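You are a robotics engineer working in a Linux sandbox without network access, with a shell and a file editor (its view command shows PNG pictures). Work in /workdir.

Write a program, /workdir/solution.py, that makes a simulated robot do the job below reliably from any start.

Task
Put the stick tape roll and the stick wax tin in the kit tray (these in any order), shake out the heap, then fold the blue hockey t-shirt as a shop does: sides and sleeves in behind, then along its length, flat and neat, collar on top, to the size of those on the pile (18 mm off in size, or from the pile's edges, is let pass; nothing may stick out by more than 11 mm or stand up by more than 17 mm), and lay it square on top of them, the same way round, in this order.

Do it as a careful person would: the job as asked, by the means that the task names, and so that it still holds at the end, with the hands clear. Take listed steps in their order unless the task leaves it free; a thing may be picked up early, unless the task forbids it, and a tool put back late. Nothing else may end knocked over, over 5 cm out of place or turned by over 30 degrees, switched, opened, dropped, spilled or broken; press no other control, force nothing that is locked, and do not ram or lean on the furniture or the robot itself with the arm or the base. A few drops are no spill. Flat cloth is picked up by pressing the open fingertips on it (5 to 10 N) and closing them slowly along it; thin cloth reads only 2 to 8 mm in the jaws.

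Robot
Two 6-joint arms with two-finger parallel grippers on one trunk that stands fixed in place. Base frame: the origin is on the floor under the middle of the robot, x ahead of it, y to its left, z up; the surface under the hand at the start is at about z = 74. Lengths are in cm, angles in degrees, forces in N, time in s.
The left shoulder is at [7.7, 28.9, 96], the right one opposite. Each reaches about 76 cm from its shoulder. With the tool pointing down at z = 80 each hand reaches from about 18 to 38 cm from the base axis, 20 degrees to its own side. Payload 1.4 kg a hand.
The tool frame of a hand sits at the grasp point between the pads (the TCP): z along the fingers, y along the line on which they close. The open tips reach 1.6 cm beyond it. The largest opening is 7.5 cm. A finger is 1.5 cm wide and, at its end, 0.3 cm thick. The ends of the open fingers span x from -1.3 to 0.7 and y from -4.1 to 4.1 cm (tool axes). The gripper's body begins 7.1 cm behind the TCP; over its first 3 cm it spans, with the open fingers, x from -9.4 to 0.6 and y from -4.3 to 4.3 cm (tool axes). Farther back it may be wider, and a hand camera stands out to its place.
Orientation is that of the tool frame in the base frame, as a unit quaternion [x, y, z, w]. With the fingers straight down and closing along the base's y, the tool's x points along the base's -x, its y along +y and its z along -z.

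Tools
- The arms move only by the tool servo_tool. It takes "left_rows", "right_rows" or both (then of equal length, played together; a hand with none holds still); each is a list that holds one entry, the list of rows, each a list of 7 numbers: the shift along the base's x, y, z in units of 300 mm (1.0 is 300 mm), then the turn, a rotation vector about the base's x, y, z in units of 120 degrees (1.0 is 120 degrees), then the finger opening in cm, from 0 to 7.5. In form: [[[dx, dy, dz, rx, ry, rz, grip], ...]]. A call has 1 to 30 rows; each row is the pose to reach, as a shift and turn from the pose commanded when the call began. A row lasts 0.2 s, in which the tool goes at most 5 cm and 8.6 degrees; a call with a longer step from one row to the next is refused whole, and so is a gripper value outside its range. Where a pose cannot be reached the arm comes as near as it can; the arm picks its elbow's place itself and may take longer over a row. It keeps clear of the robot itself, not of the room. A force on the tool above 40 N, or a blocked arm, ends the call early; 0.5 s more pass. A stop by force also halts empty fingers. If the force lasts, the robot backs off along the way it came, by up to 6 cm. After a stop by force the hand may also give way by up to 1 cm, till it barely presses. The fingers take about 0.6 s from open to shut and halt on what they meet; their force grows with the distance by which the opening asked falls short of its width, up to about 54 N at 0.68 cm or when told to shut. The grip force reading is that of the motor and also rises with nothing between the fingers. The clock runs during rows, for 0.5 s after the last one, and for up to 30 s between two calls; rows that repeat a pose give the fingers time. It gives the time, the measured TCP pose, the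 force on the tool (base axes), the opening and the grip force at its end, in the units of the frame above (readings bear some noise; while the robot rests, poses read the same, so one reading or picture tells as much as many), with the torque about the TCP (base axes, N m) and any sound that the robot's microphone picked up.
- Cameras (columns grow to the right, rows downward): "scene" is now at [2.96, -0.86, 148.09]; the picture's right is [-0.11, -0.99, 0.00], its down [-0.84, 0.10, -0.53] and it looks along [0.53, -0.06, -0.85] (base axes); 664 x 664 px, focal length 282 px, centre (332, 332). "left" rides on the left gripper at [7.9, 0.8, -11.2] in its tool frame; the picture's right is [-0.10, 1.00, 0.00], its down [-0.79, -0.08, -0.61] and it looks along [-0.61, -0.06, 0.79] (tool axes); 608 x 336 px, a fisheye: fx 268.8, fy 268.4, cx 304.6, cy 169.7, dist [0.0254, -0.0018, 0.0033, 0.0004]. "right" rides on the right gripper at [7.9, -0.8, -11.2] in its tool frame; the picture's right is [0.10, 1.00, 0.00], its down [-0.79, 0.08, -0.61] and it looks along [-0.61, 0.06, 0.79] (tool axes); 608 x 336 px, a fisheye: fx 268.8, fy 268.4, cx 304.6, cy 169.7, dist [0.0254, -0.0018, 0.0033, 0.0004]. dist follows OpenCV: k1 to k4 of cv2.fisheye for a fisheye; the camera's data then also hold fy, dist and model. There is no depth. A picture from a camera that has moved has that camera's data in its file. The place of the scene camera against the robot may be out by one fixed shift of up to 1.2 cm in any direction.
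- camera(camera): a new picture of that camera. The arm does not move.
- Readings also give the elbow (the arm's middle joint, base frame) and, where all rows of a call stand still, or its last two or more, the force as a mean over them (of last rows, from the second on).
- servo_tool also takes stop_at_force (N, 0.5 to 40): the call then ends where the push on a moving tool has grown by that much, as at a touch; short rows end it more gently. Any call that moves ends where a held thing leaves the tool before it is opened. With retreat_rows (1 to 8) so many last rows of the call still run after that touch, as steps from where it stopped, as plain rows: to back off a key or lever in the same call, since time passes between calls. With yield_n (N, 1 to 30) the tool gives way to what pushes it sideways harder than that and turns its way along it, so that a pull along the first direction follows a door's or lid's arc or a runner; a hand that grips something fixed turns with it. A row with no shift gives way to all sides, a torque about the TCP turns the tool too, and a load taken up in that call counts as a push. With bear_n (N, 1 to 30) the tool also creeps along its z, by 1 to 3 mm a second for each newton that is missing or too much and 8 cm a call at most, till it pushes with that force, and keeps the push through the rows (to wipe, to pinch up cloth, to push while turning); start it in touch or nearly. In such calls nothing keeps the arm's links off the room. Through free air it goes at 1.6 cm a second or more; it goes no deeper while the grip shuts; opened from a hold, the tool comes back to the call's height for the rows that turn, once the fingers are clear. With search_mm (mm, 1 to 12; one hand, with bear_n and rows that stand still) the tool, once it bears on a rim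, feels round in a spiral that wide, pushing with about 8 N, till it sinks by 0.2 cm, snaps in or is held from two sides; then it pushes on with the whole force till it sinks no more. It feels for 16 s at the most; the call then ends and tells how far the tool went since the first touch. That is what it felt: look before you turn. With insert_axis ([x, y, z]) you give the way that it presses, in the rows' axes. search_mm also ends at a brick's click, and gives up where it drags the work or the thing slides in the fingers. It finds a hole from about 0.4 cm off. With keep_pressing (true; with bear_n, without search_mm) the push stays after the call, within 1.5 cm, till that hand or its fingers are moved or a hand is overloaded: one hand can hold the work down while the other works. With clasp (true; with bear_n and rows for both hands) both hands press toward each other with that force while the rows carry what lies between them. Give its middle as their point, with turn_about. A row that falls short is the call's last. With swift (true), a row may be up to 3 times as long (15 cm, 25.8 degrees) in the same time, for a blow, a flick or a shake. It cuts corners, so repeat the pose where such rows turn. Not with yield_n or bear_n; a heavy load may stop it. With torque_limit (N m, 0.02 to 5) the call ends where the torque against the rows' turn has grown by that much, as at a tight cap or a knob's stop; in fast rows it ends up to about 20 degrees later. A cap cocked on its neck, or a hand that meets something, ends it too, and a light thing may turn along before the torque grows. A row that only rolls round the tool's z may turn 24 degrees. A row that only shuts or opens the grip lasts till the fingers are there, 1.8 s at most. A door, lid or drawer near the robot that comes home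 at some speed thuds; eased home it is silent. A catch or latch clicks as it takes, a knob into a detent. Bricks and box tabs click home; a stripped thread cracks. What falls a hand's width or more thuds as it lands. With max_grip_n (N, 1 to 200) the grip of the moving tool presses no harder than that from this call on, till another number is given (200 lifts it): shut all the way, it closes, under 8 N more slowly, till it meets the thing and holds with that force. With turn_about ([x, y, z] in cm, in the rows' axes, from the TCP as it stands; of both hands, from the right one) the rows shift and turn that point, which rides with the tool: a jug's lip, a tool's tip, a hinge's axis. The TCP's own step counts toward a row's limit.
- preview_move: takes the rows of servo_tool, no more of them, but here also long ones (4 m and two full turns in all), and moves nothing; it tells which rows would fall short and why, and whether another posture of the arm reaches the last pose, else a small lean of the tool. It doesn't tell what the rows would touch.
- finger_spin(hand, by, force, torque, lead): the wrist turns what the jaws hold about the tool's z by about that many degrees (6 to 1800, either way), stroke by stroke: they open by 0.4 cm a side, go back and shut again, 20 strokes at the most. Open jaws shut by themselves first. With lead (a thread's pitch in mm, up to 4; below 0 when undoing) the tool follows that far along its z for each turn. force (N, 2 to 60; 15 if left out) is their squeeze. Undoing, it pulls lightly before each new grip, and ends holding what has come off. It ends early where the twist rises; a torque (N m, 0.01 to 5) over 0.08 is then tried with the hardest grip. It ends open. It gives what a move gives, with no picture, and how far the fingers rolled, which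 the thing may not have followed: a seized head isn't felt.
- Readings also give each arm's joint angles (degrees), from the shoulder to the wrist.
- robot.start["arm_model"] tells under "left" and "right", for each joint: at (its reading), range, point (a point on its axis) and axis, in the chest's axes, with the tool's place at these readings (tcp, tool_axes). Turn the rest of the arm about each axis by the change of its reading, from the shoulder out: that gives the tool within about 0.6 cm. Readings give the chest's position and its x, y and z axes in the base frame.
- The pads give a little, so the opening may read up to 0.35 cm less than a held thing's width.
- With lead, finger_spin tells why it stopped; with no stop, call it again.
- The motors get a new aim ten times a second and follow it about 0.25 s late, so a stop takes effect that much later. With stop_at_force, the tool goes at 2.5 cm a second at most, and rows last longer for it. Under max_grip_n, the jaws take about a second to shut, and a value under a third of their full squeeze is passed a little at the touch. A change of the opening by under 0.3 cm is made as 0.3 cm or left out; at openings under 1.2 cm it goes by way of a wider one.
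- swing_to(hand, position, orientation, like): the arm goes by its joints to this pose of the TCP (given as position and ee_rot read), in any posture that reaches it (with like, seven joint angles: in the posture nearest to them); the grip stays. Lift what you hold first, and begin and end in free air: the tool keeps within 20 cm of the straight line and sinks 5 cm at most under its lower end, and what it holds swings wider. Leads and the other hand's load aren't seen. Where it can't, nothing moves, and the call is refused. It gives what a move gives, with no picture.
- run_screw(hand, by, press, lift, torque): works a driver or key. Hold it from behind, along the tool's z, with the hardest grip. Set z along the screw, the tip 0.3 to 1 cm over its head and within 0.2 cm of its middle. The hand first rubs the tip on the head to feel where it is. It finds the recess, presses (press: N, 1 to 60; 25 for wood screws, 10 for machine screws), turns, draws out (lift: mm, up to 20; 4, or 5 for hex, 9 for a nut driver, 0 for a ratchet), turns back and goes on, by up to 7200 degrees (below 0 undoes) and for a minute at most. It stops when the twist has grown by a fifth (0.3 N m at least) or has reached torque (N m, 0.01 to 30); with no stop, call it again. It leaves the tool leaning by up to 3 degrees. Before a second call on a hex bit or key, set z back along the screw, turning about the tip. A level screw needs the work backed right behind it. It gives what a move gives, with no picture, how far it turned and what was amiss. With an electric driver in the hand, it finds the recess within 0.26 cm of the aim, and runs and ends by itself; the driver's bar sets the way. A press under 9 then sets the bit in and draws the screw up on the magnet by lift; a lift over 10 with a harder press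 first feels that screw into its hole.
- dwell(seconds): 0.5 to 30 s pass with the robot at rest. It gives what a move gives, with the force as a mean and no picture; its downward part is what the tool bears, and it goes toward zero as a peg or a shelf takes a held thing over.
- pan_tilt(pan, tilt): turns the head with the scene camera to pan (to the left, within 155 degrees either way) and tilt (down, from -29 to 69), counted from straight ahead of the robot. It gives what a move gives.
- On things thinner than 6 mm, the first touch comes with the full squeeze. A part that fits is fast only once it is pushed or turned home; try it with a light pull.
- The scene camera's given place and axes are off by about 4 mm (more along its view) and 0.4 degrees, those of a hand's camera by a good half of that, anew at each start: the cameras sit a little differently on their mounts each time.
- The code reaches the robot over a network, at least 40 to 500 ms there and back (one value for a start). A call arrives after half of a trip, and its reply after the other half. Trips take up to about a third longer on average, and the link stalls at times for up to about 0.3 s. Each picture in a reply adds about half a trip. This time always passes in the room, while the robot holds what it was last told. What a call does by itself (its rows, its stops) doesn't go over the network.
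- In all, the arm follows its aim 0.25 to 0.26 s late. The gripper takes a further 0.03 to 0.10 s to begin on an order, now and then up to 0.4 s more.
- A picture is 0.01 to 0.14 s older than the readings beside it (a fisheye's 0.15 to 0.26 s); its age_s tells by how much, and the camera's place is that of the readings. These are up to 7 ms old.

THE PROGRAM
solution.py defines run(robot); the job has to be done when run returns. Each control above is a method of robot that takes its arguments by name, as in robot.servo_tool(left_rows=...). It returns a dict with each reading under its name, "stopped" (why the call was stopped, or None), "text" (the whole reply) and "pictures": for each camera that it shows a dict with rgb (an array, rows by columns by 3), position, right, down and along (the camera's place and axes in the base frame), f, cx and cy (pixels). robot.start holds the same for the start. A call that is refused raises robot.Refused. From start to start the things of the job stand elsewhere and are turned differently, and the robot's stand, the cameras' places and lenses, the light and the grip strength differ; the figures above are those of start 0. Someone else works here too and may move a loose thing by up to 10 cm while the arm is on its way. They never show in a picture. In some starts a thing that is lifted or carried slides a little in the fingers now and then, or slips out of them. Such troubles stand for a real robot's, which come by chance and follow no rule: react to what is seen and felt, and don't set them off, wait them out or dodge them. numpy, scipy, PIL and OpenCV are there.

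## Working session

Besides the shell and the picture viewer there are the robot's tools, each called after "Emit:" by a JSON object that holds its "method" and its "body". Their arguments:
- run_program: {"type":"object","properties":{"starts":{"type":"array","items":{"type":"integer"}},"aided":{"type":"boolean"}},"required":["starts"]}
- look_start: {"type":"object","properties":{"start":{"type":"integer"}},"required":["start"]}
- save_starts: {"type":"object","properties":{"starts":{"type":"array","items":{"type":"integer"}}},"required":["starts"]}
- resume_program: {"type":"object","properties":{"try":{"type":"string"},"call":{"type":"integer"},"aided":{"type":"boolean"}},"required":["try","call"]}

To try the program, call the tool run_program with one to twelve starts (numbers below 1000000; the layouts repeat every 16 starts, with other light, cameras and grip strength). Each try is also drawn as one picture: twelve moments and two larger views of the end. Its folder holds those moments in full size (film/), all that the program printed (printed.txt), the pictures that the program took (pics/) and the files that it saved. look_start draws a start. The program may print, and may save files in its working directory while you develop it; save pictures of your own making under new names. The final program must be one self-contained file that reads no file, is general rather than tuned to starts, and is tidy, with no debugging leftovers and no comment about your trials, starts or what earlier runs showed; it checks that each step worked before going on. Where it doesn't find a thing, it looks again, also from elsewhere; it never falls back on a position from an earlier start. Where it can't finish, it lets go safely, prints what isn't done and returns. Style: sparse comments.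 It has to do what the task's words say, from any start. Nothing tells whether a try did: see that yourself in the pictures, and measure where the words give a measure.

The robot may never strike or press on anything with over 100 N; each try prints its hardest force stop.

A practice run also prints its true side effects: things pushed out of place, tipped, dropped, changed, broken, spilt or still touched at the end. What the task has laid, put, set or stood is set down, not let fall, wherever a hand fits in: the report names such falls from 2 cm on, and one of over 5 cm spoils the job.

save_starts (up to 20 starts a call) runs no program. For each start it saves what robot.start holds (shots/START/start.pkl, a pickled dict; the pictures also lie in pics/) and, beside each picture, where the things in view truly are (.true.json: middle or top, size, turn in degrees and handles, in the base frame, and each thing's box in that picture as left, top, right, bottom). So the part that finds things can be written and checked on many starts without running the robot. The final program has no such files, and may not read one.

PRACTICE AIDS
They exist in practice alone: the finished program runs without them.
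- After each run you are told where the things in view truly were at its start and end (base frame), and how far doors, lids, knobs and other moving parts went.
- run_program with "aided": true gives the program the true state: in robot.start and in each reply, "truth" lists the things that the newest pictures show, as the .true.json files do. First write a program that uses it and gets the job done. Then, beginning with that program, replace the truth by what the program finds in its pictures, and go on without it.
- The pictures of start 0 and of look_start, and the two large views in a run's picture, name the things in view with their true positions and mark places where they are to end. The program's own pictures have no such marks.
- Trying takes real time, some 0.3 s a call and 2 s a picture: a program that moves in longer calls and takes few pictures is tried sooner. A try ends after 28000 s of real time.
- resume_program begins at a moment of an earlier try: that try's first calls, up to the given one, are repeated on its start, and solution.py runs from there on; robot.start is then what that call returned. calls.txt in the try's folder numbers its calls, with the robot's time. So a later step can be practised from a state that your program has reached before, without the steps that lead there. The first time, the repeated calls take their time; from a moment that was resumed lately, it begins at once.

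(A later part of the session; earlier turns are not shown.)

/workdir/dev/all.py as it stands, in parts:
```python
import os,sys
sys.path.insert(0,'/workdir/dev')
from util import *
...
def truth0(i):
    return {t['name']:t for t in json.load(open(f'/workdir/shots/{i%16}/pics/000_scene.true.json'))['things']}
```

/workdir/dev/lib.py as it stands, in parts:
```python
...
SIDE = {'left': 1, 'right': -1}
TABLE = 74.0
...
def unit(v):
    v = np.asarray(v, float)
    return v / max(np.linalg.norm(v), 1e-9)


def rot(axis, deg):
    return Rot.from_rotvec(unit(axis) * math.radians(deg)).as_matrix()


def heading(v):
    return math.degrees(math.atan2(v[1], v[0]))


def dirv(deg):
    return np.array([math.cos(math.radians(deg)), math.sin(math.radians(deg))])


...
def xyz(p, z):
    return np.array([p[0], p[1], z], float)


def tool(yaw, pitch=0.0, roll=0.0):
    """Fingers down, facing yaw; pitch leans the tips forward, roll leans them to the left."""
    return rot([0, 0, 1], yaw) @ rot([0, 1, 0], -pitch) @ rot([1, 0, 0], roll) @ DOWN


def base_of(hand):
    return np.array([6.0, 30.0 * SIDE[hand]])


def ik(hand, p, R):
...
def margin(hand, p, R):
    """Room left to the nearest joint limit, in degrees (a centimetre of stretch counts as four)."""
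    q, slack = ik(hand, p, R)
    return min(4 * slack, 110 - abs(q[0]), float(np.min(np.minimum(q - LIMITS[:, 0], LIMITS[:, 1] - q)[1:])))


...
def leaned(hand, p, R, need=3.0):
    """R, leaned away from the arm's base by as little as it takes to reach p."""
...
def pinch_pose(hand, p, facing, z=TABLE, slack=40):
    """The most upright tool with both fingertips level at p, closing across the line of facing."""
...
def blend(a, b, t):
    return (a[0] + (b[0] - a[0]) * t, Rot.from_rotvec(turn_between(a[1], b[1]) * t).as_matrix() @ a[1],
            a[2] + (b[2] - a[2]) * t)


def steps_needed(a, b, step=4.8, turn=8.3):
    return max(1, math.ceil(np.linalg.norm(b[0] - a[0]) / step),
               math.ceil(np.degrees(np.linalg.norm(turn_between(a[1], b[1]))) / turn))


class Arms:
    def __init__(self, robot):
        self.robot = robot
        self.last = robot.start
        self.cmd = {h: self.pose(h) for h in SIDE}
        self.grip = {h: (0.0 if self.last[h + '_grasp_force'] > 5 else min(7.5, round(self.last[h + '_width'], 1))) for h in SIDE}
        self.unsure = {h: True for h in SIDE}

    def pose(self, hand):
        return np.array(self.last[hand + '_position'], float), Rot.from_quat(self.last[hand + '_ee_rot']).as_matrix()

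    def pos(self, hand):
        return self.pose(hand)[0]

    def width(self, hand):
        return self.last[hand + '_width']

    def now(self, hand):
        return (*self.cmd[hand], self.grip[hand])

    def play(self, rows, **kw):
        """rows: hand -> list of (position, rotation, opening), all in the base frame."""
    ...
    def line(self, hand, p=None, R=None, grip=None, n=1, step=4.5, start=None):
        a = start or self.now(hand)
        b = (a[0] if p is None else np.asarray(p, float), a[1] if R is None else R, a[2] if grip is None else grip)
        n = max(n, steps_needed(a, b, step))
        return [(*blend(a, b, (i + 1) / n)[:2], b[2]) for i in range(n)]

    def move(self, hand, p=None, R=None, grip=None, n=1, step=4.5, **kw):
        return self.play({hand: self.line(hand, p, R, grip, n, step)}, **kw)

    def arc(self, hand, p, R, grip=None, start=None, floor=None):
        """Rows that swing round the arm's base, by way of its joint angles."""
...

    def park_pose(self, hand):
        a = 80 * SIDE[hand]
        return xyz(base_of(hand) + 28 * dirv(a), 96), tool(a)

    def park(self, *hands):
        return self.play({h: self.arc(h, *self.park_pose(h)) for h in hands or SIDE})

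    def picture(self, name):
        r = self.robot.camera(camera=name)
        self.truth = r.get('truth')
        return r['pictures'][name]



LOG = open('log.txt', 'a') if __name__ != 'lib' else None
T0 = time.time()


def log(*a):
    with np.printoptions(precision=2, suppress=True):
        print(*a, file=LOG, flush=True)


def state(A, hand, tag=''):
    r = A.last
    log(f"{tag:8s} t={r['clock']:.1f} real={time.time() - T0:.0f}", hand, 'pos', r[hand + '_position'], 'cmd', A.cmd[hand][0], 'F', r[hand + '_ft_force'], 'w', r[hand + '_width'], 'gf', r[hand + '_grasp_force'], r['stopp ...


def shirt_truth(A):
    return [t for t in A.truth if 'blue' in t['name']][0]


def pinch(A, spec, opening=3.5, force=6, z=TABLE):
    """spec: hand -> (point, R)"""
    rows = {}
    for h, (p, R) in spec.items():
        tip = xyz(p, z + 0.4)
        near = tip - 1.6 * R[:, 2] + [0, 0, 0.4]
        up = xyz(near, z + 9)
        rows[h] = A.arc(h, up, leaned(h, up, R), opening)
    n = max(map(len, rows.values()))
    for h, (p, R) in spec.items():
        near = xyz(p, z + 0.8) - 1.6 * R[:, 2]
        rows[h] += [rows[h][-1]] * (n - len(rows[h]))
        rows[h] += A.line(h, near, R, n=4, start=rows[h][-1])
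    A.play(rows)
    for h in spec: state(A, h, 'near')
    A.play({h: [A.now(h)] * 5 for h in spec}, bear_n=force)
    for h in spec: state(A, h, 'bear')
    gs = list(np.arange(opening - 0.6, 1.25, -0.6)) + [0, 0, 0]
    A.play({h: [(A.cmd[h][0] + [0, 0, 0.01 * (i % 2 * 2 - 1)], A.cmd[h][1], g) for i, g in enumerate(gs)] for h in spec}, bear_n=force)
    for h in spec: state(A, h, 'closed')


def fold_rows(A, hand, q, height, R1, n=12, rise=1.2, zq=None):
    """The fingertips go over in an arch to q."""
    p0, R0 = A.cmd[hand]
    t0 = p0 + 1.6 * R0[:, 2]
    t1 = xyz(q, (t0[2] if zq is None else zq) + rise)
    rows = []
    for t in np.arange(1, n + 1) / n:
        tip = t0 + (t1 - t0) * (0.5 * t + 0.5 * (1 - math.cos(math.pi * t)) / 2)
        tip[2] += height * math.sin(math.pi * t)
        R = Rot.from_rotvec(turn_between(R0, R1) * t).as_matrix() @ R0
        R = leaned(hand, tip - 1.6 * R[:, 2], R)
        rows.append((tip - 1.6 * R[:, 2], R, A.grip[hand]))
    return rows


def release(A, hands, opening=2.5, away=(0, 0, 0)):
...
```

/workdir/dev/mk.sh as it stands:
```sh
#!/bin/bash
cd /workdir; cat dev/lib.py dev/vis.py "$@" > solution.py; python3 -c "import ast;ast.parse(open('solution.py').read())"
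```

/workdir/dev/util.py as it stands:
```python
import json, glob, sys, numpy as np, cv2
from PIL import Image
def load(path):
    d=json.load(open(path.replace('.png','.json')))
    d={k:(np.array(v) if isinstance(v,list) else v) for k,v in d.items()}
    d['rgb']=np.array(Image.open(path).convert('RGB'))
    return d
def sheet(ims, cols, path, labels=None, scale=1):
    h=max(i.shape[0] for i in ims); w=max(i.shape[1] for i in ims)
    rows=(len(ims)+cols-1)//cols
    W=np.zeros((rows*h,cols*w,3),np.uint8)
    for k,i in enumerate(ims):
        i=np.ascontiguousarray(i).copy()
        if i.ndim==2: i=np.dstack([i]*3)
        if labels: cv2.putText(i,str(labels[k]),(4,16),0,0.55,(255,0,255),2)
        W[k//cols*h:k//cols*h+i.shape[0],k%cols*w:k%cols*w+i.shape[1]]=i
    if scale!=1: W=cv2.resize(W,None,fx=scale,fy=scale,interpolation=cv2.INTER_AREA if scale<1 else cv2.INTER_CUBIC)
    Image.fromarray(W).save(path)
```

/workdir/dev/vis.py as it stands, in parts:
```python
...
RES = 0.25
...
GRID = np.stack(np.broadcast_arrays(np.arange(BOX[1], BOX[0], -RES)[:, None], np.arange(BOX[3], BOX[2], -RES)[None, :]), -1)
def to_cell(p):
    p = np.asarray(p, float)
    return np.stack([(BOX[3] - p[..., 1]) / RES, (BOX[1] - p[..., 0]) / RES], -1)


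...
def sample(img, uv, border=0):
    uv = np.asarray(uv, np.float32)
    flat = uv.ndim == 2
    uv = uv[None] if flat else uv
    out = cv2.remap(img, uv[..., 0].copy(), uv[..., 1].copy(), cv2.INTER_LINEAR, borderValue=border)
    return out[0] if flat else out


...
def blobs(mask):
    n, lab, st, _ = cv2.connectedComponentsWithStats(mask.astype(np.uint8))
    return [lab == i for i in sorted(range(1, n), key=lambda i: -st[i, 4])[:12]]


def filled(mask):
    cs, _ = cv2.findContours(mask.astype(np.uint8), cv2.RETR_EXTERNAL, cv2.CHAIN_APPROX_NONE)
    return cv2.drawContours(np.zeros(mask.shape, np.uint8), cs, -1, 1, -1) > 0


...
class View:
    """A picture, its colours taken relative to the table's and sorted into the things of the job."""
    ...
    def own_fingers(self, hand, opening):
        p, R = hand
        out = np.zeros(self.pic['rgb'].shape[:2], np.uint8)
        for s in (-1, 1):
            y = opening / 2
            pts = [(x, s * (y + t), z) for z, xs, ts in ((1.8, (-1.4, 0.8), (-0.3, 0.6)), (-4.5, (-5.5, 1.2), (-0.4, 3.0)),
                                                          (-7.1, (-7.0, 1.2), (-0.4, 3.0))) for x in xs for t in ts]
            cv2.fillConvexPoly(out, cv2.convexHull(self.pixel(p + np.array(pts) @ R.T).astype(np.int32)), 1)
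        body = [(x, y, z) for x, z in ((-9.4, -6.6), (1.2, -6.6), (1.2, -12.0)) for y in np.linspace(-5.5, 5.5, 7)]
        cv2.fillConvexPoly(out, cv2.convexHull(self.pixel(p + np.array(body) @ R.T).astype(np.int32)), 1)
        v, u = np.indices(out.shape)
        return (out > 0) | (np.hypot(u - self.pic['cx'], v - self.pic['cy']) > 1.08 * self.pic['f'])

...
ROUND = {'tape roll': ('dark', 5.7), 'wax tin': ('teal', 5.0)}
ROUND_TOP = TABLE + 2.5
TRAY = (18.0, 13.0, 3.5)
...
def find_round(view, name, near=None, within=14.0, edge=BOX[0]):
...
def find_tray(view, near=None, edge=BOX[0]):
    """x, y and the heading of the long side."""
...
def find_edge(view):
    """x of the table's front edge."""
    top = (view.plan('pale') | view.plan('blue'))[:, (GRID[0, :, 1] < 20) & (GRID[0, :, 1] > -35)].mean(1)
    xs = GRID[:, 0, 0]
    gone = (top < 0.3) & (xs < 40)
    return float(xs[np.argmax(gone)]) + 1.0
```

View /workdir/v/a.png

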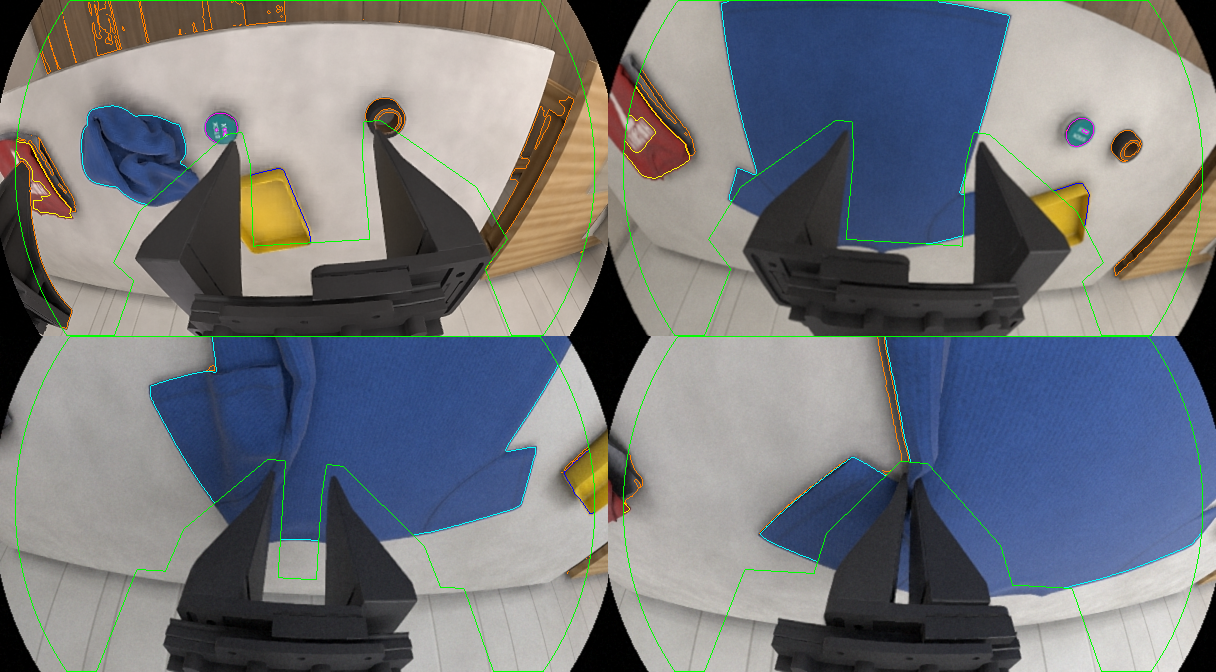

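```bash
cd /workdir; python3 - <<'E'
s=open('dev/vis.py').read()
s=s.replace("((1.8, (-1.4, 0.8), (-0.3, 0.6)), (-4.5, (-5.5, 1.2), (-0.4, 3.0)),\n                                                          (-7.1, (-7.0, 1.2), (-0.4, 3.0)))","((1.7, (-1.4, 0.6), (-0.25, 0.5)), (-4.5, (-5.5, 0.7), (-0.3, 2.2)),\n                                                          (-7.1, (-7.0, 0.7), (-0.3, 2.2)))")
s=s.replace("((-9.4, -6.6), (1.2, -6.6), (1.2, -12.0)) for y in np.linspace(-5.5, 5.5, 7)]","((-9.4, -6.8), (0.8, -6.8), (0.8, -12.0)) for y in np.linspace(-5, 5, 7)]")
open('dev/vis.py','w').write(s)
s=open('dev/lib.py').read()
s=s.replace('''        return r['pictures'][name]
''','''        return r['pictures'][name]

    def scene(self):
        return View(self.picture('scene'))

    def close_up(self, hand):
        self.last = self.robot.dwell(seconds=0.5)
        view = View(self.picture(hand), self.pose(hand), self.width(hand), self.white.get(hand))
        self.white[hand] = view.white
        return view
''').replace("        self.unsure = {h: True for h in SIDE}\n","        self.unsure = {h: True for h in SIDE}\n        self.white = {}\n")
open('dev/lib.py','w').write(s)
E
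cat > dev/things.py <<'E'


# ---------------------------------------------------------------- tape roll and wax tin

GRASP_Z = TABLE + 2.1


def in_tray(p, tray):
    d = p - tray[:2]
    return abs(d @ dirv(tray[2])) < TRAY[0] / 2 - 1 and abs(d @ dirv(tray[2] + 90)) < TRAY[1] / 2 - 1


def tray_point(tray, slot):
    return tray[:2] + slot[0] * dirv(tray[2]) + slot[1] * dirv(tray[2] + 90)


def choose_slot(tray, hand, taken):
    """A place in the tray, in its own axes, that leaves room for the other thing."""
    slots = [np.array([a, b]) for a in np.arange(-5, 5.1, 0.5) for b in np.arange(-2.2, 2.3, 1.1)]

    def cost(s):
        far = np.linalg.norm(tray_point(tray, s) - base_of(hand))
        return 0.4 * max(far - 61, 0) ** 2 + abs(s[1]) + 1.5 * max(abs(s[0]) - 4, 0)

    def crowding(s, t):
        return 2.0 * max(8.0 - np.linalg.norm(s - t), 0) ** 2

    if taken is None:
        pair = min(((s, t) for s in slots for t in slots), key=lambda st: cost(st[0]) + cost(st[1]) + crowding(*st))
        return max(pair, key=lambda s: np.linalg.norm(tray_point(tray, s) - base_of(hand)))
    d = taken - tray[:2]
    other = np.array([d @ dirv(tray[2]), d @ dirv(tray[2] + 90)])
    return min(slots, key=lambda s: cost(s) + crowding(s, other))


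def holding_point(p, R, z):
    return xyz(p - 0.6 * R[:2, 2] + 0.3 * R[:2, 0], z)


def plan_carry(hand, p, target, obstacles):
    """Tool orientations for taking a round thing at p and for setting it down, still level, at target."""
    room = cv2.distanceTransform((~obstacles).astype(np.uint8), cv2.DIST_L2, 3) * RES
    best = None
    for pitch in range(0, 46, 5):
        for tip in (0, 5, 10, 15):
            put = tool(heading(target - base_of(hand)), pitch + tip)
            if pitch + tip > 50 or min(margin(hand, holding_point(target, put, GRASP_Z + h), put) for h in (0.5, 5)) < 3:
                continue
            for off in range(-75, 76, 15):
                take = tool(heading(p - base_of(hand)) + off, pitch)
                at = holding_point(p, take, GRASP_Z)
                if min(margin(hand, at + [0, 0, h], take) for h in (0, 6)) < 3 or ik(hand, at, take)[0][2] > 140:
                    continue
                spots = [p + s * 4.2 * take[:2, 1] for s in (-1, 1)]
                cost = 0.1 * pitch + 0.6 * tip + 0.03 * abs(off) + 4 * np.maximum(2.0 - sample(room, to_cell(spots), 9), 0).sum()
                if pitch > 25:
                    cost += 0.15 * (pitch - 25) * max(4.0 - sample(room, to_cell([(at + take @ [7.9, 0, -11.2])[:2]]), 9)[0], 0)
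                if best is None or cost < best[0]:
                    best = (cost, take, put)
            break
    return best


def stow(A, name, view, tray, p, taken):
    size = ROUND[name][1]
    obstacles = view.plan('blue') | view.plan('yellow', TABLE + 2) | view.plan('teal', ROUND_TOP) | (
        view.plan('dark', ROUND_TOP - 1) & (GRID[..., 0] > A.edge))
    obstacles &= np.linalg.norm(GRID - p, axis=-1) > size / 2 + 1.2
    options = []
    for hand in SIDE:
        slot = choose_slot(tray, hand, taken)
        plan = plan_carry(hand, p, tray_point(tray, slot), obstacles)
        if plan:
            options.append((*plan, hand, slot))
    if not options:
        return
    _, take, put, hand, slot = min(options, key=lambda o: o[0])
    log(name, hand, p, slot, 'take', take[:, 2], 'put', put[:, 2])
    A.travel({hand: (holding_point(p, take, GRASP_Z + 5.5), take, 7.5)})
    for _ in range(4):
        seen = find_round(A.close_up(hand), name, p, edge=A.edge - 1)
        if seen is None or np.linalg.norm(seen - p) > 3.5:
            return A.park(hand)
        aim = holding_point(seen, take, GRASP_Z)
        miss = aim[:2] - A.pos(hand)[:2]
        log('  seen', seen, 'miss', miss)
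        p, over = seen, A.cmd[hand][0] + xyz(miss, 0)
        if np.linalg.norm(miss) < 1.0:
            break
        A.move(hand, over, n=2)
    low = over + [0, 0, GRASP_Z - A.pos(hand)[2]]
    A.play({hand: A.line(hand, over) + A.line(hand, low, n=4, start=(over, take, 7.5))})
    A.move(hand, grip=0, max_grip_n=20)
    state(A, hand, 'gripped')
    level = A.pos(hand)[2]
    held = abs(A.width(hand) - size) < 0.8
    if not held:
        A.move(hand, grip=7.5, max_grip_n=200)
    A.move(hand, low + [0, 0, 7], leaned(hand, low + [0, 0, 7], take), n=3)
    if held:
        over = holding_point(tray_point(tray, slot), put, level + 7)
        A.travel({hand: (over, leaned(hand, over, put), 0)}, clear=GRASP_Z + 8)
        seen = find_tray(A.close_up(hand), tray, A.edge)
        log('  tray', tray, seen)
        if seen is not None and np.linalg.norm(seen[:2] - tray[:2]) < 14:
            tray = seen
        if abs(A.width(hand) - size) < 1.0:
            drift = A.cmd[hand][0] - A.pos(hand)
            low = holding_point(tray_point(tray, slot), put, level + 0.6 + 2.5 * max(take[2, 2] - put[2, 2], put[2, 2] - take[2, 2])) + drift
            over = xyz(low, level + 5.5)
            put = leaned(hand, over, put, 1.0)
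            A.play({hand: A.line(hand, over, put, n=2) + A.line(hand, low, n=5, start=(over, put, 0))})
            state(A, hand, 'put')
        A.move(hand, grip=min(size + 1.0, 7.5), max_grip_n=200)
        over = A.cmd[hand][0] + [0, 0, 8] - 2 * xyz(put[:, 2], 0)
        A.move(hand, over, leaned(hand, over, put), n=4)
    A.park(hand)


def stow_both(A):
    for _ in range(9):
        view = A.scene()
        tray = find_tray(view, edge=A.edge)
        found = {name: find_round(view, name, edge=A.edge) for name in ROUND}
        log('things', tray, found)
        if tray is None:
            continue
        inside = {name: p for name, p in found.items() if p is not None and in_tray(p, tray)}
        if len(inside) == len(ROUND):
            return True
        for name, p in found.items():
            if p is not None and name not in inside:
                stow(A, name, view, tray, p, next(iter(inside.values()), None))
                break
    return False
E
python3 - <<'E'
s=open('/workdir/dev/lib.py').read()
s=s.replace('''    def park_pose(self, hand):''','''    def travel_rows(self, hand, p, R, grip=None, clear=TABLE + 14):
        """Up, across at a safe height, and down to the pose."""
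        rows = [self.now(hand)]
        p0, R0, g0 = rows[0]
        grip = g0 if grip is None else grip
        if p0[2] < clear - 1:
            rows += self.line(hand, xyz(p0, clear), leaned(hand, xyz(p0, clear), R0))
        over = xyz(p, max(p[2], clear))
        rows += self.arc(hand, over, leaned(hand, over, R) if p[2] < clear else R, grip, start=rows[-1])
        if p[2] < clear:
            rows += self.line(hand, p, R, start=rows[-1], step=3.5)
        return rows[1:]

    def travel(self, goals, clear=TABLE + 14):
        return self.play({h: self.travel_rows(h, *g, clear=clear) for h, g in goals.items()})

    def park_pose(self, hand):''')
s=s.replace("return self.play({h: self.arc(h, *self.park_pose(h)) for h in hands or SIDE})","return self.travel({h: self.park_pose(h) for h in hands or SIDE})")
i=s.index('def pinch(A'); j=s.index('def fold_rows')
s=s[:i]+'''def pinch(A, spec, opening=3.5, force=6, z=TABLE, look=True):
    """spec: hand -> (point, R)"""
    if look:
        A.travel({h: (xyz(p, z + 4.5) - 1.6 * R[:, 2], R, opening) for h, (p, R) in spec.items()}, clear=z + 12)
        for h in spec:
            A.close_up(h)
        A.play({h: A.line(h, xyz(p, z + 0.7) - 1.6 * R[:, 2] + A.cmd[h][0] - A.pos(h), R, n=2) for h, (p, R) in spec.items()})
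    else:
        A.travel({h: (xyz(p, z + 0.7) - 1.6 * R[:, 2], R, opening) for h, (p, R) in spec.items()}, clear=z + 12)
    for h in spec: state(A, h, 'near')
    A.play({h: [A.now(h)] * 5 for h in spec}, bear_n=force)
    for h in spec: state(A, h, 'bear')
    gs = list(np.arange(opening - 0.8, 1.25, -0.8)) + [0, 0]
    A.play({h: [(*A.cmd[h], g) for i, g in enumerate(gs)] for h in spec}, bear_n=force)
    for h in spec: state(A, h, 'closed')


'''+s[j:]
open('/workdir/dev/lib.py','w').write(s)
E
cat > dev/e5.py <<'E'

import os
START = int(os.getcwd().split('start')[-1].split('_')[0])
NAMES = ['hemR', 'hemL', 'slvL', 'slvR', 'neck']


def held(A, tag=''):
    sh = shirt_truth(A)
    pts = np.array(sh['own_corners'] + [sh['neck']])
    for h in SIDE:
        if A.grip[h] == 0:
            log('  held', tag, h, 'w', A.width(h), dict(zip(NAMES, np.linalg.norm(pts - A.pos(h), axis=1).round(0).tolist())))
    log('  pts', pts.round(0).tolist(), 'open', sh['lies_open'], 'top', sh['top_z'])


def tips_path(hand, pts, Rs, grip=0.0):
    rows = []
    for p, R in zip(pts, Rs):
        R = leaned(hand, p - 1.6 * R[:, 2], R, 5)
        rows.append((p - 1.6 * R[:, 2], R, grip))
    return rows


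def tip_of(A, h):
    return A.cmd[h][0] + 1.6 * A.cmd[h][1][:, 2]


def glide(A, h, p, R, n=None, start=None, step=4.0):
    """fingertips straight to p; the tool turns to R and leans where it must"""
    p0, R0, g = start or A.now(h)
    t0 = p0 + 1.6 * R0[:, 2]
    R1 = leaned(h, p - 1.6 * R[:, 2], R, 6)
    n = n or steps_needed((t0, R0), (p, R1), step, 7.5)
    ts = np.arange(1, n + 1) / n
    return tips_path(h, [t0 + (p - t0) * t for t in ts], [blend((p0, R0, 0), (p0, R1, 0), t)[1] for t in ts], g)


def heap(A):
    E = A.edge
    V = A.scene()
    m = blobs(V.plan('blue', TABLE + 2))[0]
    pts = GRID[m]
    h = 'right'
    if START // 16 % 2 == 0:
        c = pts.mean(0)
        p = pts[np.argmax(np.linalg.norm(pts - c, axis=1) - 2 * np.maximum(np.linalg.norm(pts - base_of(h), axis=1) - 50, 0))]
        d = unit(p - c)
        p = p - 2.5 * d
        pp = pinch_pose(h, p, heading(d))
        pinch(A, {h: (p, tool(pp[1], pp[2]))}, opening=5, z=TABLE + 1, look=False)
    else:
        p = pts.mean(0)
        pinch(A, {h: (p, tool(heading(p - base_of(h))))}, opening=5, z=TABLE + 2, look=False)
    for it in range(4):
        s = SIDE[h]
        o = 'left' if h == 'right' else 'right'
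        top = np.array([E + 10, -s * 4.0 - 3, 135])
        t = tip_of(A, h)
        R = tool(heading(top[:2] - base_of(h)))
        rows = glide(A, h, xyz(0.5 * (t + top), 108), R)
        rows += glide(A, h, top, R, start=rows[-1])
        A.play({h: rows, o: A.travel_rows(o, *A.park_pose(o))})
        p, R1 = A.cmd[h]
        A.play({h: [(p + [0, 0, -9 * k], R1, 0) for k in (1, 1, 0, 0, 1, 1, 0, 0, 0, 0, 0, 0)]}, swift=True)
        A.scene(); held(A, 'hang')
        end = np.array([E + 8, s * 44.0 - 6 if s > 0 else -36, 84 if s > 0 else 90])
        A.play({h: glide(A, h, end, tool(heading(end[:2] - base_of(h))))})
        V = A.scene(); held(A, 'streak')
        m = blobs(V.plan('blue', TABLE + 0.5))[0]
        pts = GRID[m]
        pts = pts[(pts[:, 0] > E) & (s * (pts[:, 1] - end[1]) < -8)]
        tail = pts[np.argmax(np.linalg.norm(pts - end[:2], axis=1))]
        d = unit(tail - pts[np.linalg.norm(pts - tail, axis=1) < 6].mean(0))
        p = tail - 2.2 * d
        L = np.hypot(np.linalg.norm(p - end[:2]), end[2] - TABLE)
        pp = pinch_pose(o, p, heading(-d))
        log('tail', tail, d, pp, 'L', L)
        pinch(A, {o: (p, tool(pp[1], pp[2]))}, opening=5)
        if it < 3:
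            A.play({h: [(*A.cmd[h], 5.0)]})
            h = o
    rows = {}
    for h in SIDE:
        p = np.array([E + 16, -8 + SIDE[h] * (L - 2) / 2, 118])
        rows[h] = glide(A, h, p, tool(-20 * SIDE[h], 50), n=16)
    A.play(rows)
    A.scene(); held(A, 'both')
    A.play({h: [(A.cmd[h][0] + [0, 0, -9 * k], A.cmd[h][1], 0) for k in (1, 1, 0, 0, 1, 1, 0, 0, 0, 0, 0, 0)] for h in SIDE}, swift=True)
    for h in SIDE: state(A, h, 'both')
    A.scene(); held(A, 'both')
    rows = {}
    for h in SIDE:
        y = -8 + SIDE[h] * (L - 2) / 2
        rows[h] = glide(A, h, np.array([E + 22, y, 110]), tool(0, 50), n=4)
        rows[h] += glide(A, h, np.array([E - 2, y, 78]), tool(0, 10), n=12, start=rows[h][-1])
    A.play(rows)
    A.scene(); held(A, 'laid')


def flat(A):
    var = START // 16
    A.scene()
    sh = shirt_truth(A)
    oc = np.array(sh['own_corners'])[:, :2]
    hem = (oc[0] + oc[1]) / 2
    u = unit(np.array(sh['neck'][:2]) - hem); v = np.array([-u[1], u[0]])
    P = lambda a, b: hem + u * a + v * b
    yaw = heading(u)
    cuff = (31.5, 22.0)
    for s in (-1, 1):
        h = 'right'
        p = P(cuff[0], s * cuff[1])
        pp = pinch_pose(h, p, yaw + s * 20)
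        R1 = None
        if pp is None or pp[2] > 34:
            h = 'left'
            A.park('right')
            pp = pinch_pose(h, p, yaw, slack=45)
            R1 = tool(yaw, 25, -25)
        log('sleeve', s, h, p, pp)
        pinch(A, {h: (p, tool(pp[1], pp[2]))})
        q = P(cuff[0], s * (21.0 - cuff[1]))
        A.play({h: fold_rows(A, h, q, 0.7 * (cuff[1] - 10), tool(2 * yaw - pp[1], 10) if R1 is None else R1)})
        state(A, h, 'end')
        release(A, [h])
    A.park()
    A.scene(); held(A)
    oc = np.array(shirt_truth(A)['own_corners'])[:, :2]
    f, pitch = [(90, 25), (45, 20)][var % 2]
    spec = {}
    for h, s in SIDE.items():
        b = np.clip(s * (oc[(s + 1) // 2] - hem) @ v + 2.5, 7, 12)
        spec[h] = (P(1.2, s * b), tool(yaw - s * f, pitch))
    pinch(A, spec, opening=4)
    back = max(P(24.5, 0)[0] - A.edge - 2, 0)
    log('back', back)
    A.play({h: glide(A, h, xyz(P(1.2 - back, s * 7), TABLE + 2), A.cmd[h][1], n=8) for h, s in SIDE.items()})
    A.scene(); held(A, 'pulled')
    rows = {h: fold_rows(A, h, P(47.0 - back, s * 7), 17, A.cmd[h][1], n=18, zq=TABLE + 1.5) for h, s in SIDE.items()}
    A.play(rows)
    for h in SIDE: state(A, h, 'folded')
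    release(A, list(SIDE))
    A.park()
    V = A.scene(); held(A, 'packet')
    pile = [t for t in A.truth if 'red' in t['name']]
    m = blobs(V.plan('red', TABLE + 4))[0]
    pc = GRID[filled(m)].mean(0)
    psi = {2: 17, 4: 17, 11: 0, 12: 24, 9: 2, 7: -18, 1: 27, 15: 12, 3: 5}[START % 16]
    log('pile', pc, pile)
    pts = GRID[blobs(V.plan('blue', TABLE + 1))[0]]
    a, b = (pts - hem) @ u, (pts - hem) @ v
    bc = np.median(b); a0 = a[np.abs(b - bc) < 3].min()
    h = 'right'
    p = P(a0 + 1.0, bc)
    pinch(A, {h: (p, tool(yaw + 90, 10))}, opening=5, z=TABLE + 0.5)
    R = A.cmd[h][1]
    rows = glide(A, h, xyz(p + 12 * u, TABLE + 22), R)
    rows += glide(A, h, xyz(p + 14 * u, TABLE + 32), R, start=rows[-1])
    A.play({h: rows})
    A.scene(); A.picture('right'); held(A, 'up')
    pu, pv = dirv(psi), dirv(psi + 90)
    mid = xyz(base_of(h) + 33 * dirv(-10), TABLE + 32)
    rows = glide(A, h, mid, tool(0, 10))
    mid = xyz(base_of(h) + 36 * dirv(-35), TABLE + 32)
    Rp = lambda lean: rot(xyz(pv, 0), -lean) @ tool(psi - 90, 10)
    rows += glide(A, h, mid, Rp(10), start=rows[-1])
    rows += glide(A, h, xyz(pc + 14 * pu, TABLE + 31), Rp(65), start=rows[-1])
    A.play({h: rows})
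    A.scene(); held(A, 'over')
    rows = glide(A, h, xyz(pc + 2 * pu, TABLE + 17), Rp(50), step=2.5)
    rows += glide(A, h, xyz(pc - 10.5 * pu, TABLE + 6), Rp(35), start=rows[-1], step=2.5)
    A.play({h: rows})
    state(A, h, 'laid')
    release(A, [h], 3.5, xyz(-3 * pu, 0))
    A.close_up(h)
    A.park()
    A.scene(); held(A, 'end')


def run(robot):
    A = Arms(robot)
    A.park()
    A.last = robot.pan_tilt(pan=-18, tilt=55)
    A.edge = find_edge(A.scene())
    log('stowed', stow_both(A))
    state(A, 'left', 'things')
    A.scene()
    (flat if shirt_truth(A)['lies_open'] > 0.9 else heap)(A)
E
dev/mk.sh dev/things.py dev/e5.py
cat > dev/mock.py <<'E'
"""Kinematic dry run: no physics, replays saved pictures; catches crashes and unreachable rows."""
import sys,os,pickle,json,glob,runpy,numpy as np
sys.path.insert(0,'/workdir/dev')
from util import load
import lib
from scipy.spatial.transform import Rotation as Rot
class Refused(Exception): pass
class Mock:
    Refused=Refused
    def __init__(s,i):
        s.i=i; s.start=pickle.load(open(f'/workdir/shots/{i%16}/start.pkl','rb')); s.t=0
        s.truth=json.load(open(f'/workdir/shots/{i%16}/pics/000_scene.true.json'))['things']
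        s.st={h:[np.array(s.start[h+'_position']),Rot.from_quat(s.start[h+'_ee_rot']).as_matrix(),7.5] for h in lib.SIDE}
        s.scene=load(sorted(glob.glob(f'/workdir/runs/00[45]_start{i%16}/pics/*scene.png'))[-1])
    def rep(s):
        r={'stopped':None,'clock':s.t,'pictures':{},'truth':s.truth,'text':''}
        for h,(p,R,g) in s.st.items():
            r[h+'_position']=p.round(2).tolist(); r[h+'_ee_rot']=Rot.from_matrix(R).as_quat().tolist(); r[h+'_width']=max(g,0.3); r[h+'_ft_force']=[0,0,0]; r[h+'_grasp_force']=50 if g==0 else 0
        return r
    def servo_tool(s,**k):
        n=0
        for h in lib.SIDE:
            if h+'_rows' not in k: continue
            p0,R0,_=s.st[h]; rows=k[h+'_rows'][0]; n=len(rows); assert 1<=n<=30
            prev=(p0,R0); qp=lib.ik(h,p0,R0)[0]; m=3 if k.get('swift') else 1
            for j,r in enumerate(rows):
                p=p0+np.array(r[:3])*30; R=Rot.from_rotvec(np.radians(np.array(r[3:6])*120)).as_matrix()@R0
                assert np.linalg.norm(p-prev[0])<=5*m and np.degrees(Rot.from_matrix(R@prev[1].T).magnitude())<=8.6*m
                q=lib.ik(h,p,R)[0]
                if lib.margin(h,p,R)<0 or q[2]>150 or np.abs(q-qp).max()>35*m: print(f'  t={s.t:.0f} {h} row {j}/{n} margin {lib.margin(h,p,R):.1f} p',p.round(1),'q',q.round(), 'dq',np.abs(q-qp).max().round())
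                prev=(p,R); qp=q
            s.st[h]=[p,R,r[6]]
        s.t+=0.2*n+0.7
        return s.rep()
    def dwell(s,seconds): s.t+=seconds; return s.rep()
    def pan_tilt(s,**k): return s.rep()
    def camera(s,camera):
        r=s.rep(); r['pictures']={camera:s.scene}; return r
if __name__=='__main__':
    for i in map(int,sys.argv[1:]):
        d=f'/tmp/mock/x_start{i}'; os.makedirs(d,exist_ok=True); os.chdir(d)
        if os.path.exists('log.txt'): os.remove('log.txt')
        print('start',i); g=runpy.run_path('/workdir/solution.py')
        G=g['run'].__globals__
        if os.environ.get('NOTHINGS'): G['stow_both']=lambda A:True
        G['Arms'].close_up=lambda A,h: A.scene()
        m=Mock(i); g['run'](m); print('  time',round(m.t))
E
NOTHINGS=1 python3 dev/mock.py 2 27 4 9 12 7 0 5 2>&1 | cut -c1-150 | head -70
```

```text
start 2
  t=40 right row 1/2 margin 13.8 p [ 24. -31.  80.] q [ -13.   -1.  150.   36.  114. -104.] dq 10.0
  t=41 right row 0/2 margin 13.9 p [ 24.  -31.   78.1] q [ -13.    4.  152.   30.  114. -104.] dq 6.0
  t=41 right row 1/2 margin 13.9 p [ 24.  -31.   76.2] q [ -13.    9.  154.   23.  114. -104.] dq 7.0
  t=42 right row 0/5 margin 13.9 p [ 24.  -31.   76.2] q [ -13.    9.  154.   23.  114. -104.] dq 0.0
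  t=42 right row 1/5 margin 13.9 p [ 24.  -31.   76.2] q [ -13.    9.  154.   23.  114. -104.] dq 0.0
  t=42 right row 2/5 margin 13.9 p [ 24.  -31.   76.2] q [ -13.    9.  154.   23.  114. -104.] dq 0.0
  t=42 right row 3/5 margin 13.9 p [ 24.  -31.   76.2] q [ -13.    9.  154.   23.  114. -104.] dq 0.0
  t=42 right row 4/5 margin 13.9 p [ 24.  -31.   76.2] q [ -13.    9.  154.   23.  114. -104.] dq 0.0
  t=44 right row 0/5 margin 13.9 p [ 24.  -31.   76.2] q [ -13.    9.  154.   23.  114. -104.] dq 0.0
  t=44 right row 1/5 margin 13.9 p [ 24.  -31.   76.2] q [ -13.    9.  154.   23.  114. -104.] dq 0.0
  t=44 right row 2/5 margin 13.9 p [ 24.  -31.   76.2] q [ -13.    9.  154.   23.  114. -104.] dq 0.0
  t=44 right row 3/5 margin 13.9 p [ 24.  -31.   76.2] q [ -13.    9.  154.   23.  114. -104.] dq 0.0
  t=44 right row 4/5 margin 13.9 p [ 24.  -31.   76.2] q [ -13.    9.  154.   23.  114. -104.] dq 0.0
  t=46 right row 0/16 margin 11.9 p [ 22.5 -30.8  76.2] q [ -14.   12.  151.   30.  115. -106.] dq 6.0
  t=46 right row 8/16 margin -0.1 p [ 10.3 -28.7  76. ] q [ -25.   51.  138.   58.  113. -118.] dq 6.0
  t=46 right row 9/16 margin -0.6 p [  8.7 -28.4  75.9] q [ -27.   57.  136.   60.  112. -119.] dq 6.0
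  t=46 right row 10/16 margin -0.9 p [  7.1 -28.1  75.9] q [ -28.   64.  135.   61.  110. -119.] dq 7.0
  t=46 right row 11/16 margin -0.8 p [  5.5 -27.8  75.8] q [ -30.   71.  133.   62.  109. -119.] dq 7.0
  t=46 right row 12/16 margin -0.4 p [  3.9 -27.5  75.7] q [ -32.   78.  131.   63.  106. -118.] dq 7.0
  t=49 right row 3/22 margin -1.4 p [  6.7 -26.5  86.5] q [ -24.   70.  133.   87.  115. -119.] dq 8.0
  t=49 right row 4/22 margin -7.5 p [  9.4 -26.5  88.7] q [ -20.   64.  131.   96.  118. -121.] dq 9.0
  t=49 right row 5/22 margin -16.1 p [ 12.3 -26.5  90.4] q [ -18.   60.  127.  104.  120. -122.] dq 9.0
  t=49 right row 6/22 margin -18.1 p [ 13.1 -26.5  90.8] q [ -16.   56.  126.  106.  120. -127.] dq 5.0
  t=49 right row 7/22 margin -20.0 p [ 13.9 -26.5  91.2] q [ -15.   53.  125.  108.  120. -131.] dq 5.0
  t=49 right row 8/22 margin -21.6 p [ 14.7 -26.5  91.6] q [ -15.   49.  123.  110.  120. -136.] dq 4.0
  t=49 right row 9/22 margin -23.0 p [ 15.5 -26.5  92. ] q [ -14.   46.  122.  111.  120. -140.] dq 4.0
  t=49 right row 10/22 margin -25.3 p [ 17.1 -26.5  92.5] q [ -14.   43.  119.  113.  120. -142.] dq 3.0
  t=49 right row 11/22 margin -27.2 p [ 18.7 -26.5  93. ] q [ -13.   41.  115.  115.  121. -144.] dq 4.0
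  t=49 right row 12/22 margin -29.7 p [ 22.  -26.5  93.5] q [ -12.   39.  107.  118.  122. -146.] dq 8.0
  t=49 right row 13/22 margin -30.4 p [ 25.2 -26.5  93.4] q [ -12.   39.  100.  118.  124. -148.] dq 8.0
  t=49 right row 14/22 margin -31.2 p [ 28.4 -26.5  92.8] q [ -11.   42.   92.  119.  125. -148.] dq 8.0
  t=49 right row 15/22 margin -31.1 p [ 31.4 -26.5  91.7] q [ -10.   46.   84.  119.  127. -148.] dq 8.0
  t=49 right row 16/22 margin -30.2 p [ 34.3 -26.5  90.1] q [ -10.   51.   76.  118.  128. -148.] dq 7.0
  t=49 right row 17/22 margin -30.2 p [ 36.9 -26.5  88.1] q [  -9.   57.   68.  118.  128. -147.] dq 9.0
  t=49 right row 18/22 margin -30.2 p [ 39.3 -26.5  85.7] q [  -9.   64.   59.  118.  129. -147.] dq 9.0
  t=49 right row 19/22 margin -30.2 p [ 41.4 -26.5  83.1] q [  -9.   71.   50.  118.  130. -147.] dq 9.0
  t=49 right row 20/22 margin -29.6 p [ 43.1 -26.5  80.3] q [  -9.   75.   45.  115.  130. -148.] dq 5.0
  t=49 right row 21/22 margin -29.6 p [ 44.6 -26.5  77.4] q [  -8.   82.   36.  115.  131. -148.] dq 9.0
  t=55 right row 0/1 margin -29.6 p [ 44.6 -26.5  77.4] q [  -8.   82.   36.  115.  131. -148.] dq 0.0
  t=55 right row 0/3 margin -30.0 p [ 44.6 -26.5  79.8] q [  -9.   77.   40.  115.  131. -148.] dq 5.0
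  t=55 right row 1/3 margin -30.4 p [ 44.6 -26.5  82.1] q [  -9.   73.   43.  115.  131. -148.] dq 4.0
  t=55 right row 2/3 margin -30.8 p [ 44.6 -26.5  84.4] q [  -9.   69.   44.  116.  131. -149.] dq 4.0
  t=57 right row 0/30 margin -31.6 p [ 44.6 -26.5  88. ] q [  -9.   65.   44.  120.  131. -149.] dq 4.0
  t=57 right row 1/30 margin -27.0 p [ 44.2 -28.6  88.2] q [ -11.   61.   49.  115.  130. -145.] dq 5.0
  t=57 right row 2/30 margin -22.6 p [ 43.8 -30.7  88.5] q [ -14.   57.   54.  111.  129. -140.] dq 5.0
  t=57 right row 3/30 margin -18.3 p [ 43.3 -32.7  88.8] q [ -16.   51.   62.  104.  128. -136.] dq 8.0
  t=57 right row 4/30 margin -13.6 p [ 42.6 -34.7  89.1] q [ -19.   47.   67.  100.  127. -132.] dq 5.0
  t=57 right row 5/30 margin -8.8 p [ 41.9 -36.6  89.4] q [ -21.   43.   71.   96.  126. -127.] dq 5.0
  t=57 right row 6/30 margin -3.9 p [ 41.1 -38.5  89.7] q [ -24.   40.   75.   92.  125. -122.] dq 5.0
  time 94
start 27
  t=33 right row 19/26 margin 21.3 p [ 25.6 -33.5  80. ] q [-14.  -5. 154.  20. 107. -55.] dq 10.0
  t=33 right row 20/26 margin 21.3 p [ 25.6 -33.5  80. ] q [-14.  -5. 154.  20. 107. -55.] dq 0.0
  t=33 right row 21/26 margin 21.3 p [ 25.6 -33.5  80. ] q [-14.  -5. 154.  20. 107. -55.] dq 0.0
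  t=33 right row 22/26 margin 21.3 p [ 25.6 -33.5  80. ] q [-14.  -5. 154.  20. 107. -55.] dq 0.0
  t=33 right row 23/26 margin 21.3 p [ 25.6 -33.5  80. ] q [-14.  -5. 154.  20. 107. -55.] dq 0.0
  t=33 right row 24/26 margin 21.3 p [ 25.6 -33.5  80. ] q [-14.  -5. 154.  20. 107. -55.] dq 0.0
  t=33 right row 25/26 margin 21.3 p [ 25.6 -33.5  80. ] q [-14.  -5. 154.  20. 107. -55.] dq 0.0
  t=38 right row 0/2 margin 19.3 p [ 25.6 -33.5  78.1] q [-14.   0. 156.  13. 107. -55.] dq 7.0
  t=38 right row 1/2 margin 17.8 p [ 25.6 -33.5  76.2] q [-14.   6. 157.   6. 107. -55.] dq 7.0
  t=40 right row 0/5 margin 17.8 p [ 25.6 -33.5  76.2] q [-14.   6. 157.   6. 107. -55.] dq 0.0
  t=40 right row 1/5 margin 17.8 p [ 25.6 -33.5  76.2] q [-14.   6. 157.   6. 107. -55.] dq 0.0
  t=40 right row 2/5 margin 17.8 p [ 25.6 -33.5  76.2] q [-14.   6. 157.   6. 107. -55.] dq 0.0
  t=40 right row 3/5 margin 17.8 p [ 25.6 -33.5  76.2] q [-14.   6. 157.   6. 107. -55.] dq 0.0
  t=40 right row 4/5 margin 17.8 p [ 25.6 -33.5  76.2] q [-14.   6. 157.   6. 107. -55.] dq 0.0
  t=41 right row 0/5 margin 17.8 p [ 25.6 -33.5  76.2] q [-14.   6. 157.   6. 107. -55.] dq 0.0
  t=41 right row 1/5 margin 17.8 p [ 25.6 -33.5  76.2] q [-14.   6. 157.   6. 107. -55.] dq 0.0
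  t=41 right row 2/5 margin 17.8 p [ 25.6 -33.5  76.2] q [-14.   6. 157.   6. 107. -55.] dq 0.0
  t=41 right row 3/5 margin 17.8 p [ 25.6 -33.5  76.2] q [-14.   6. 157.   6. 107. -55.] dq 0.0
```

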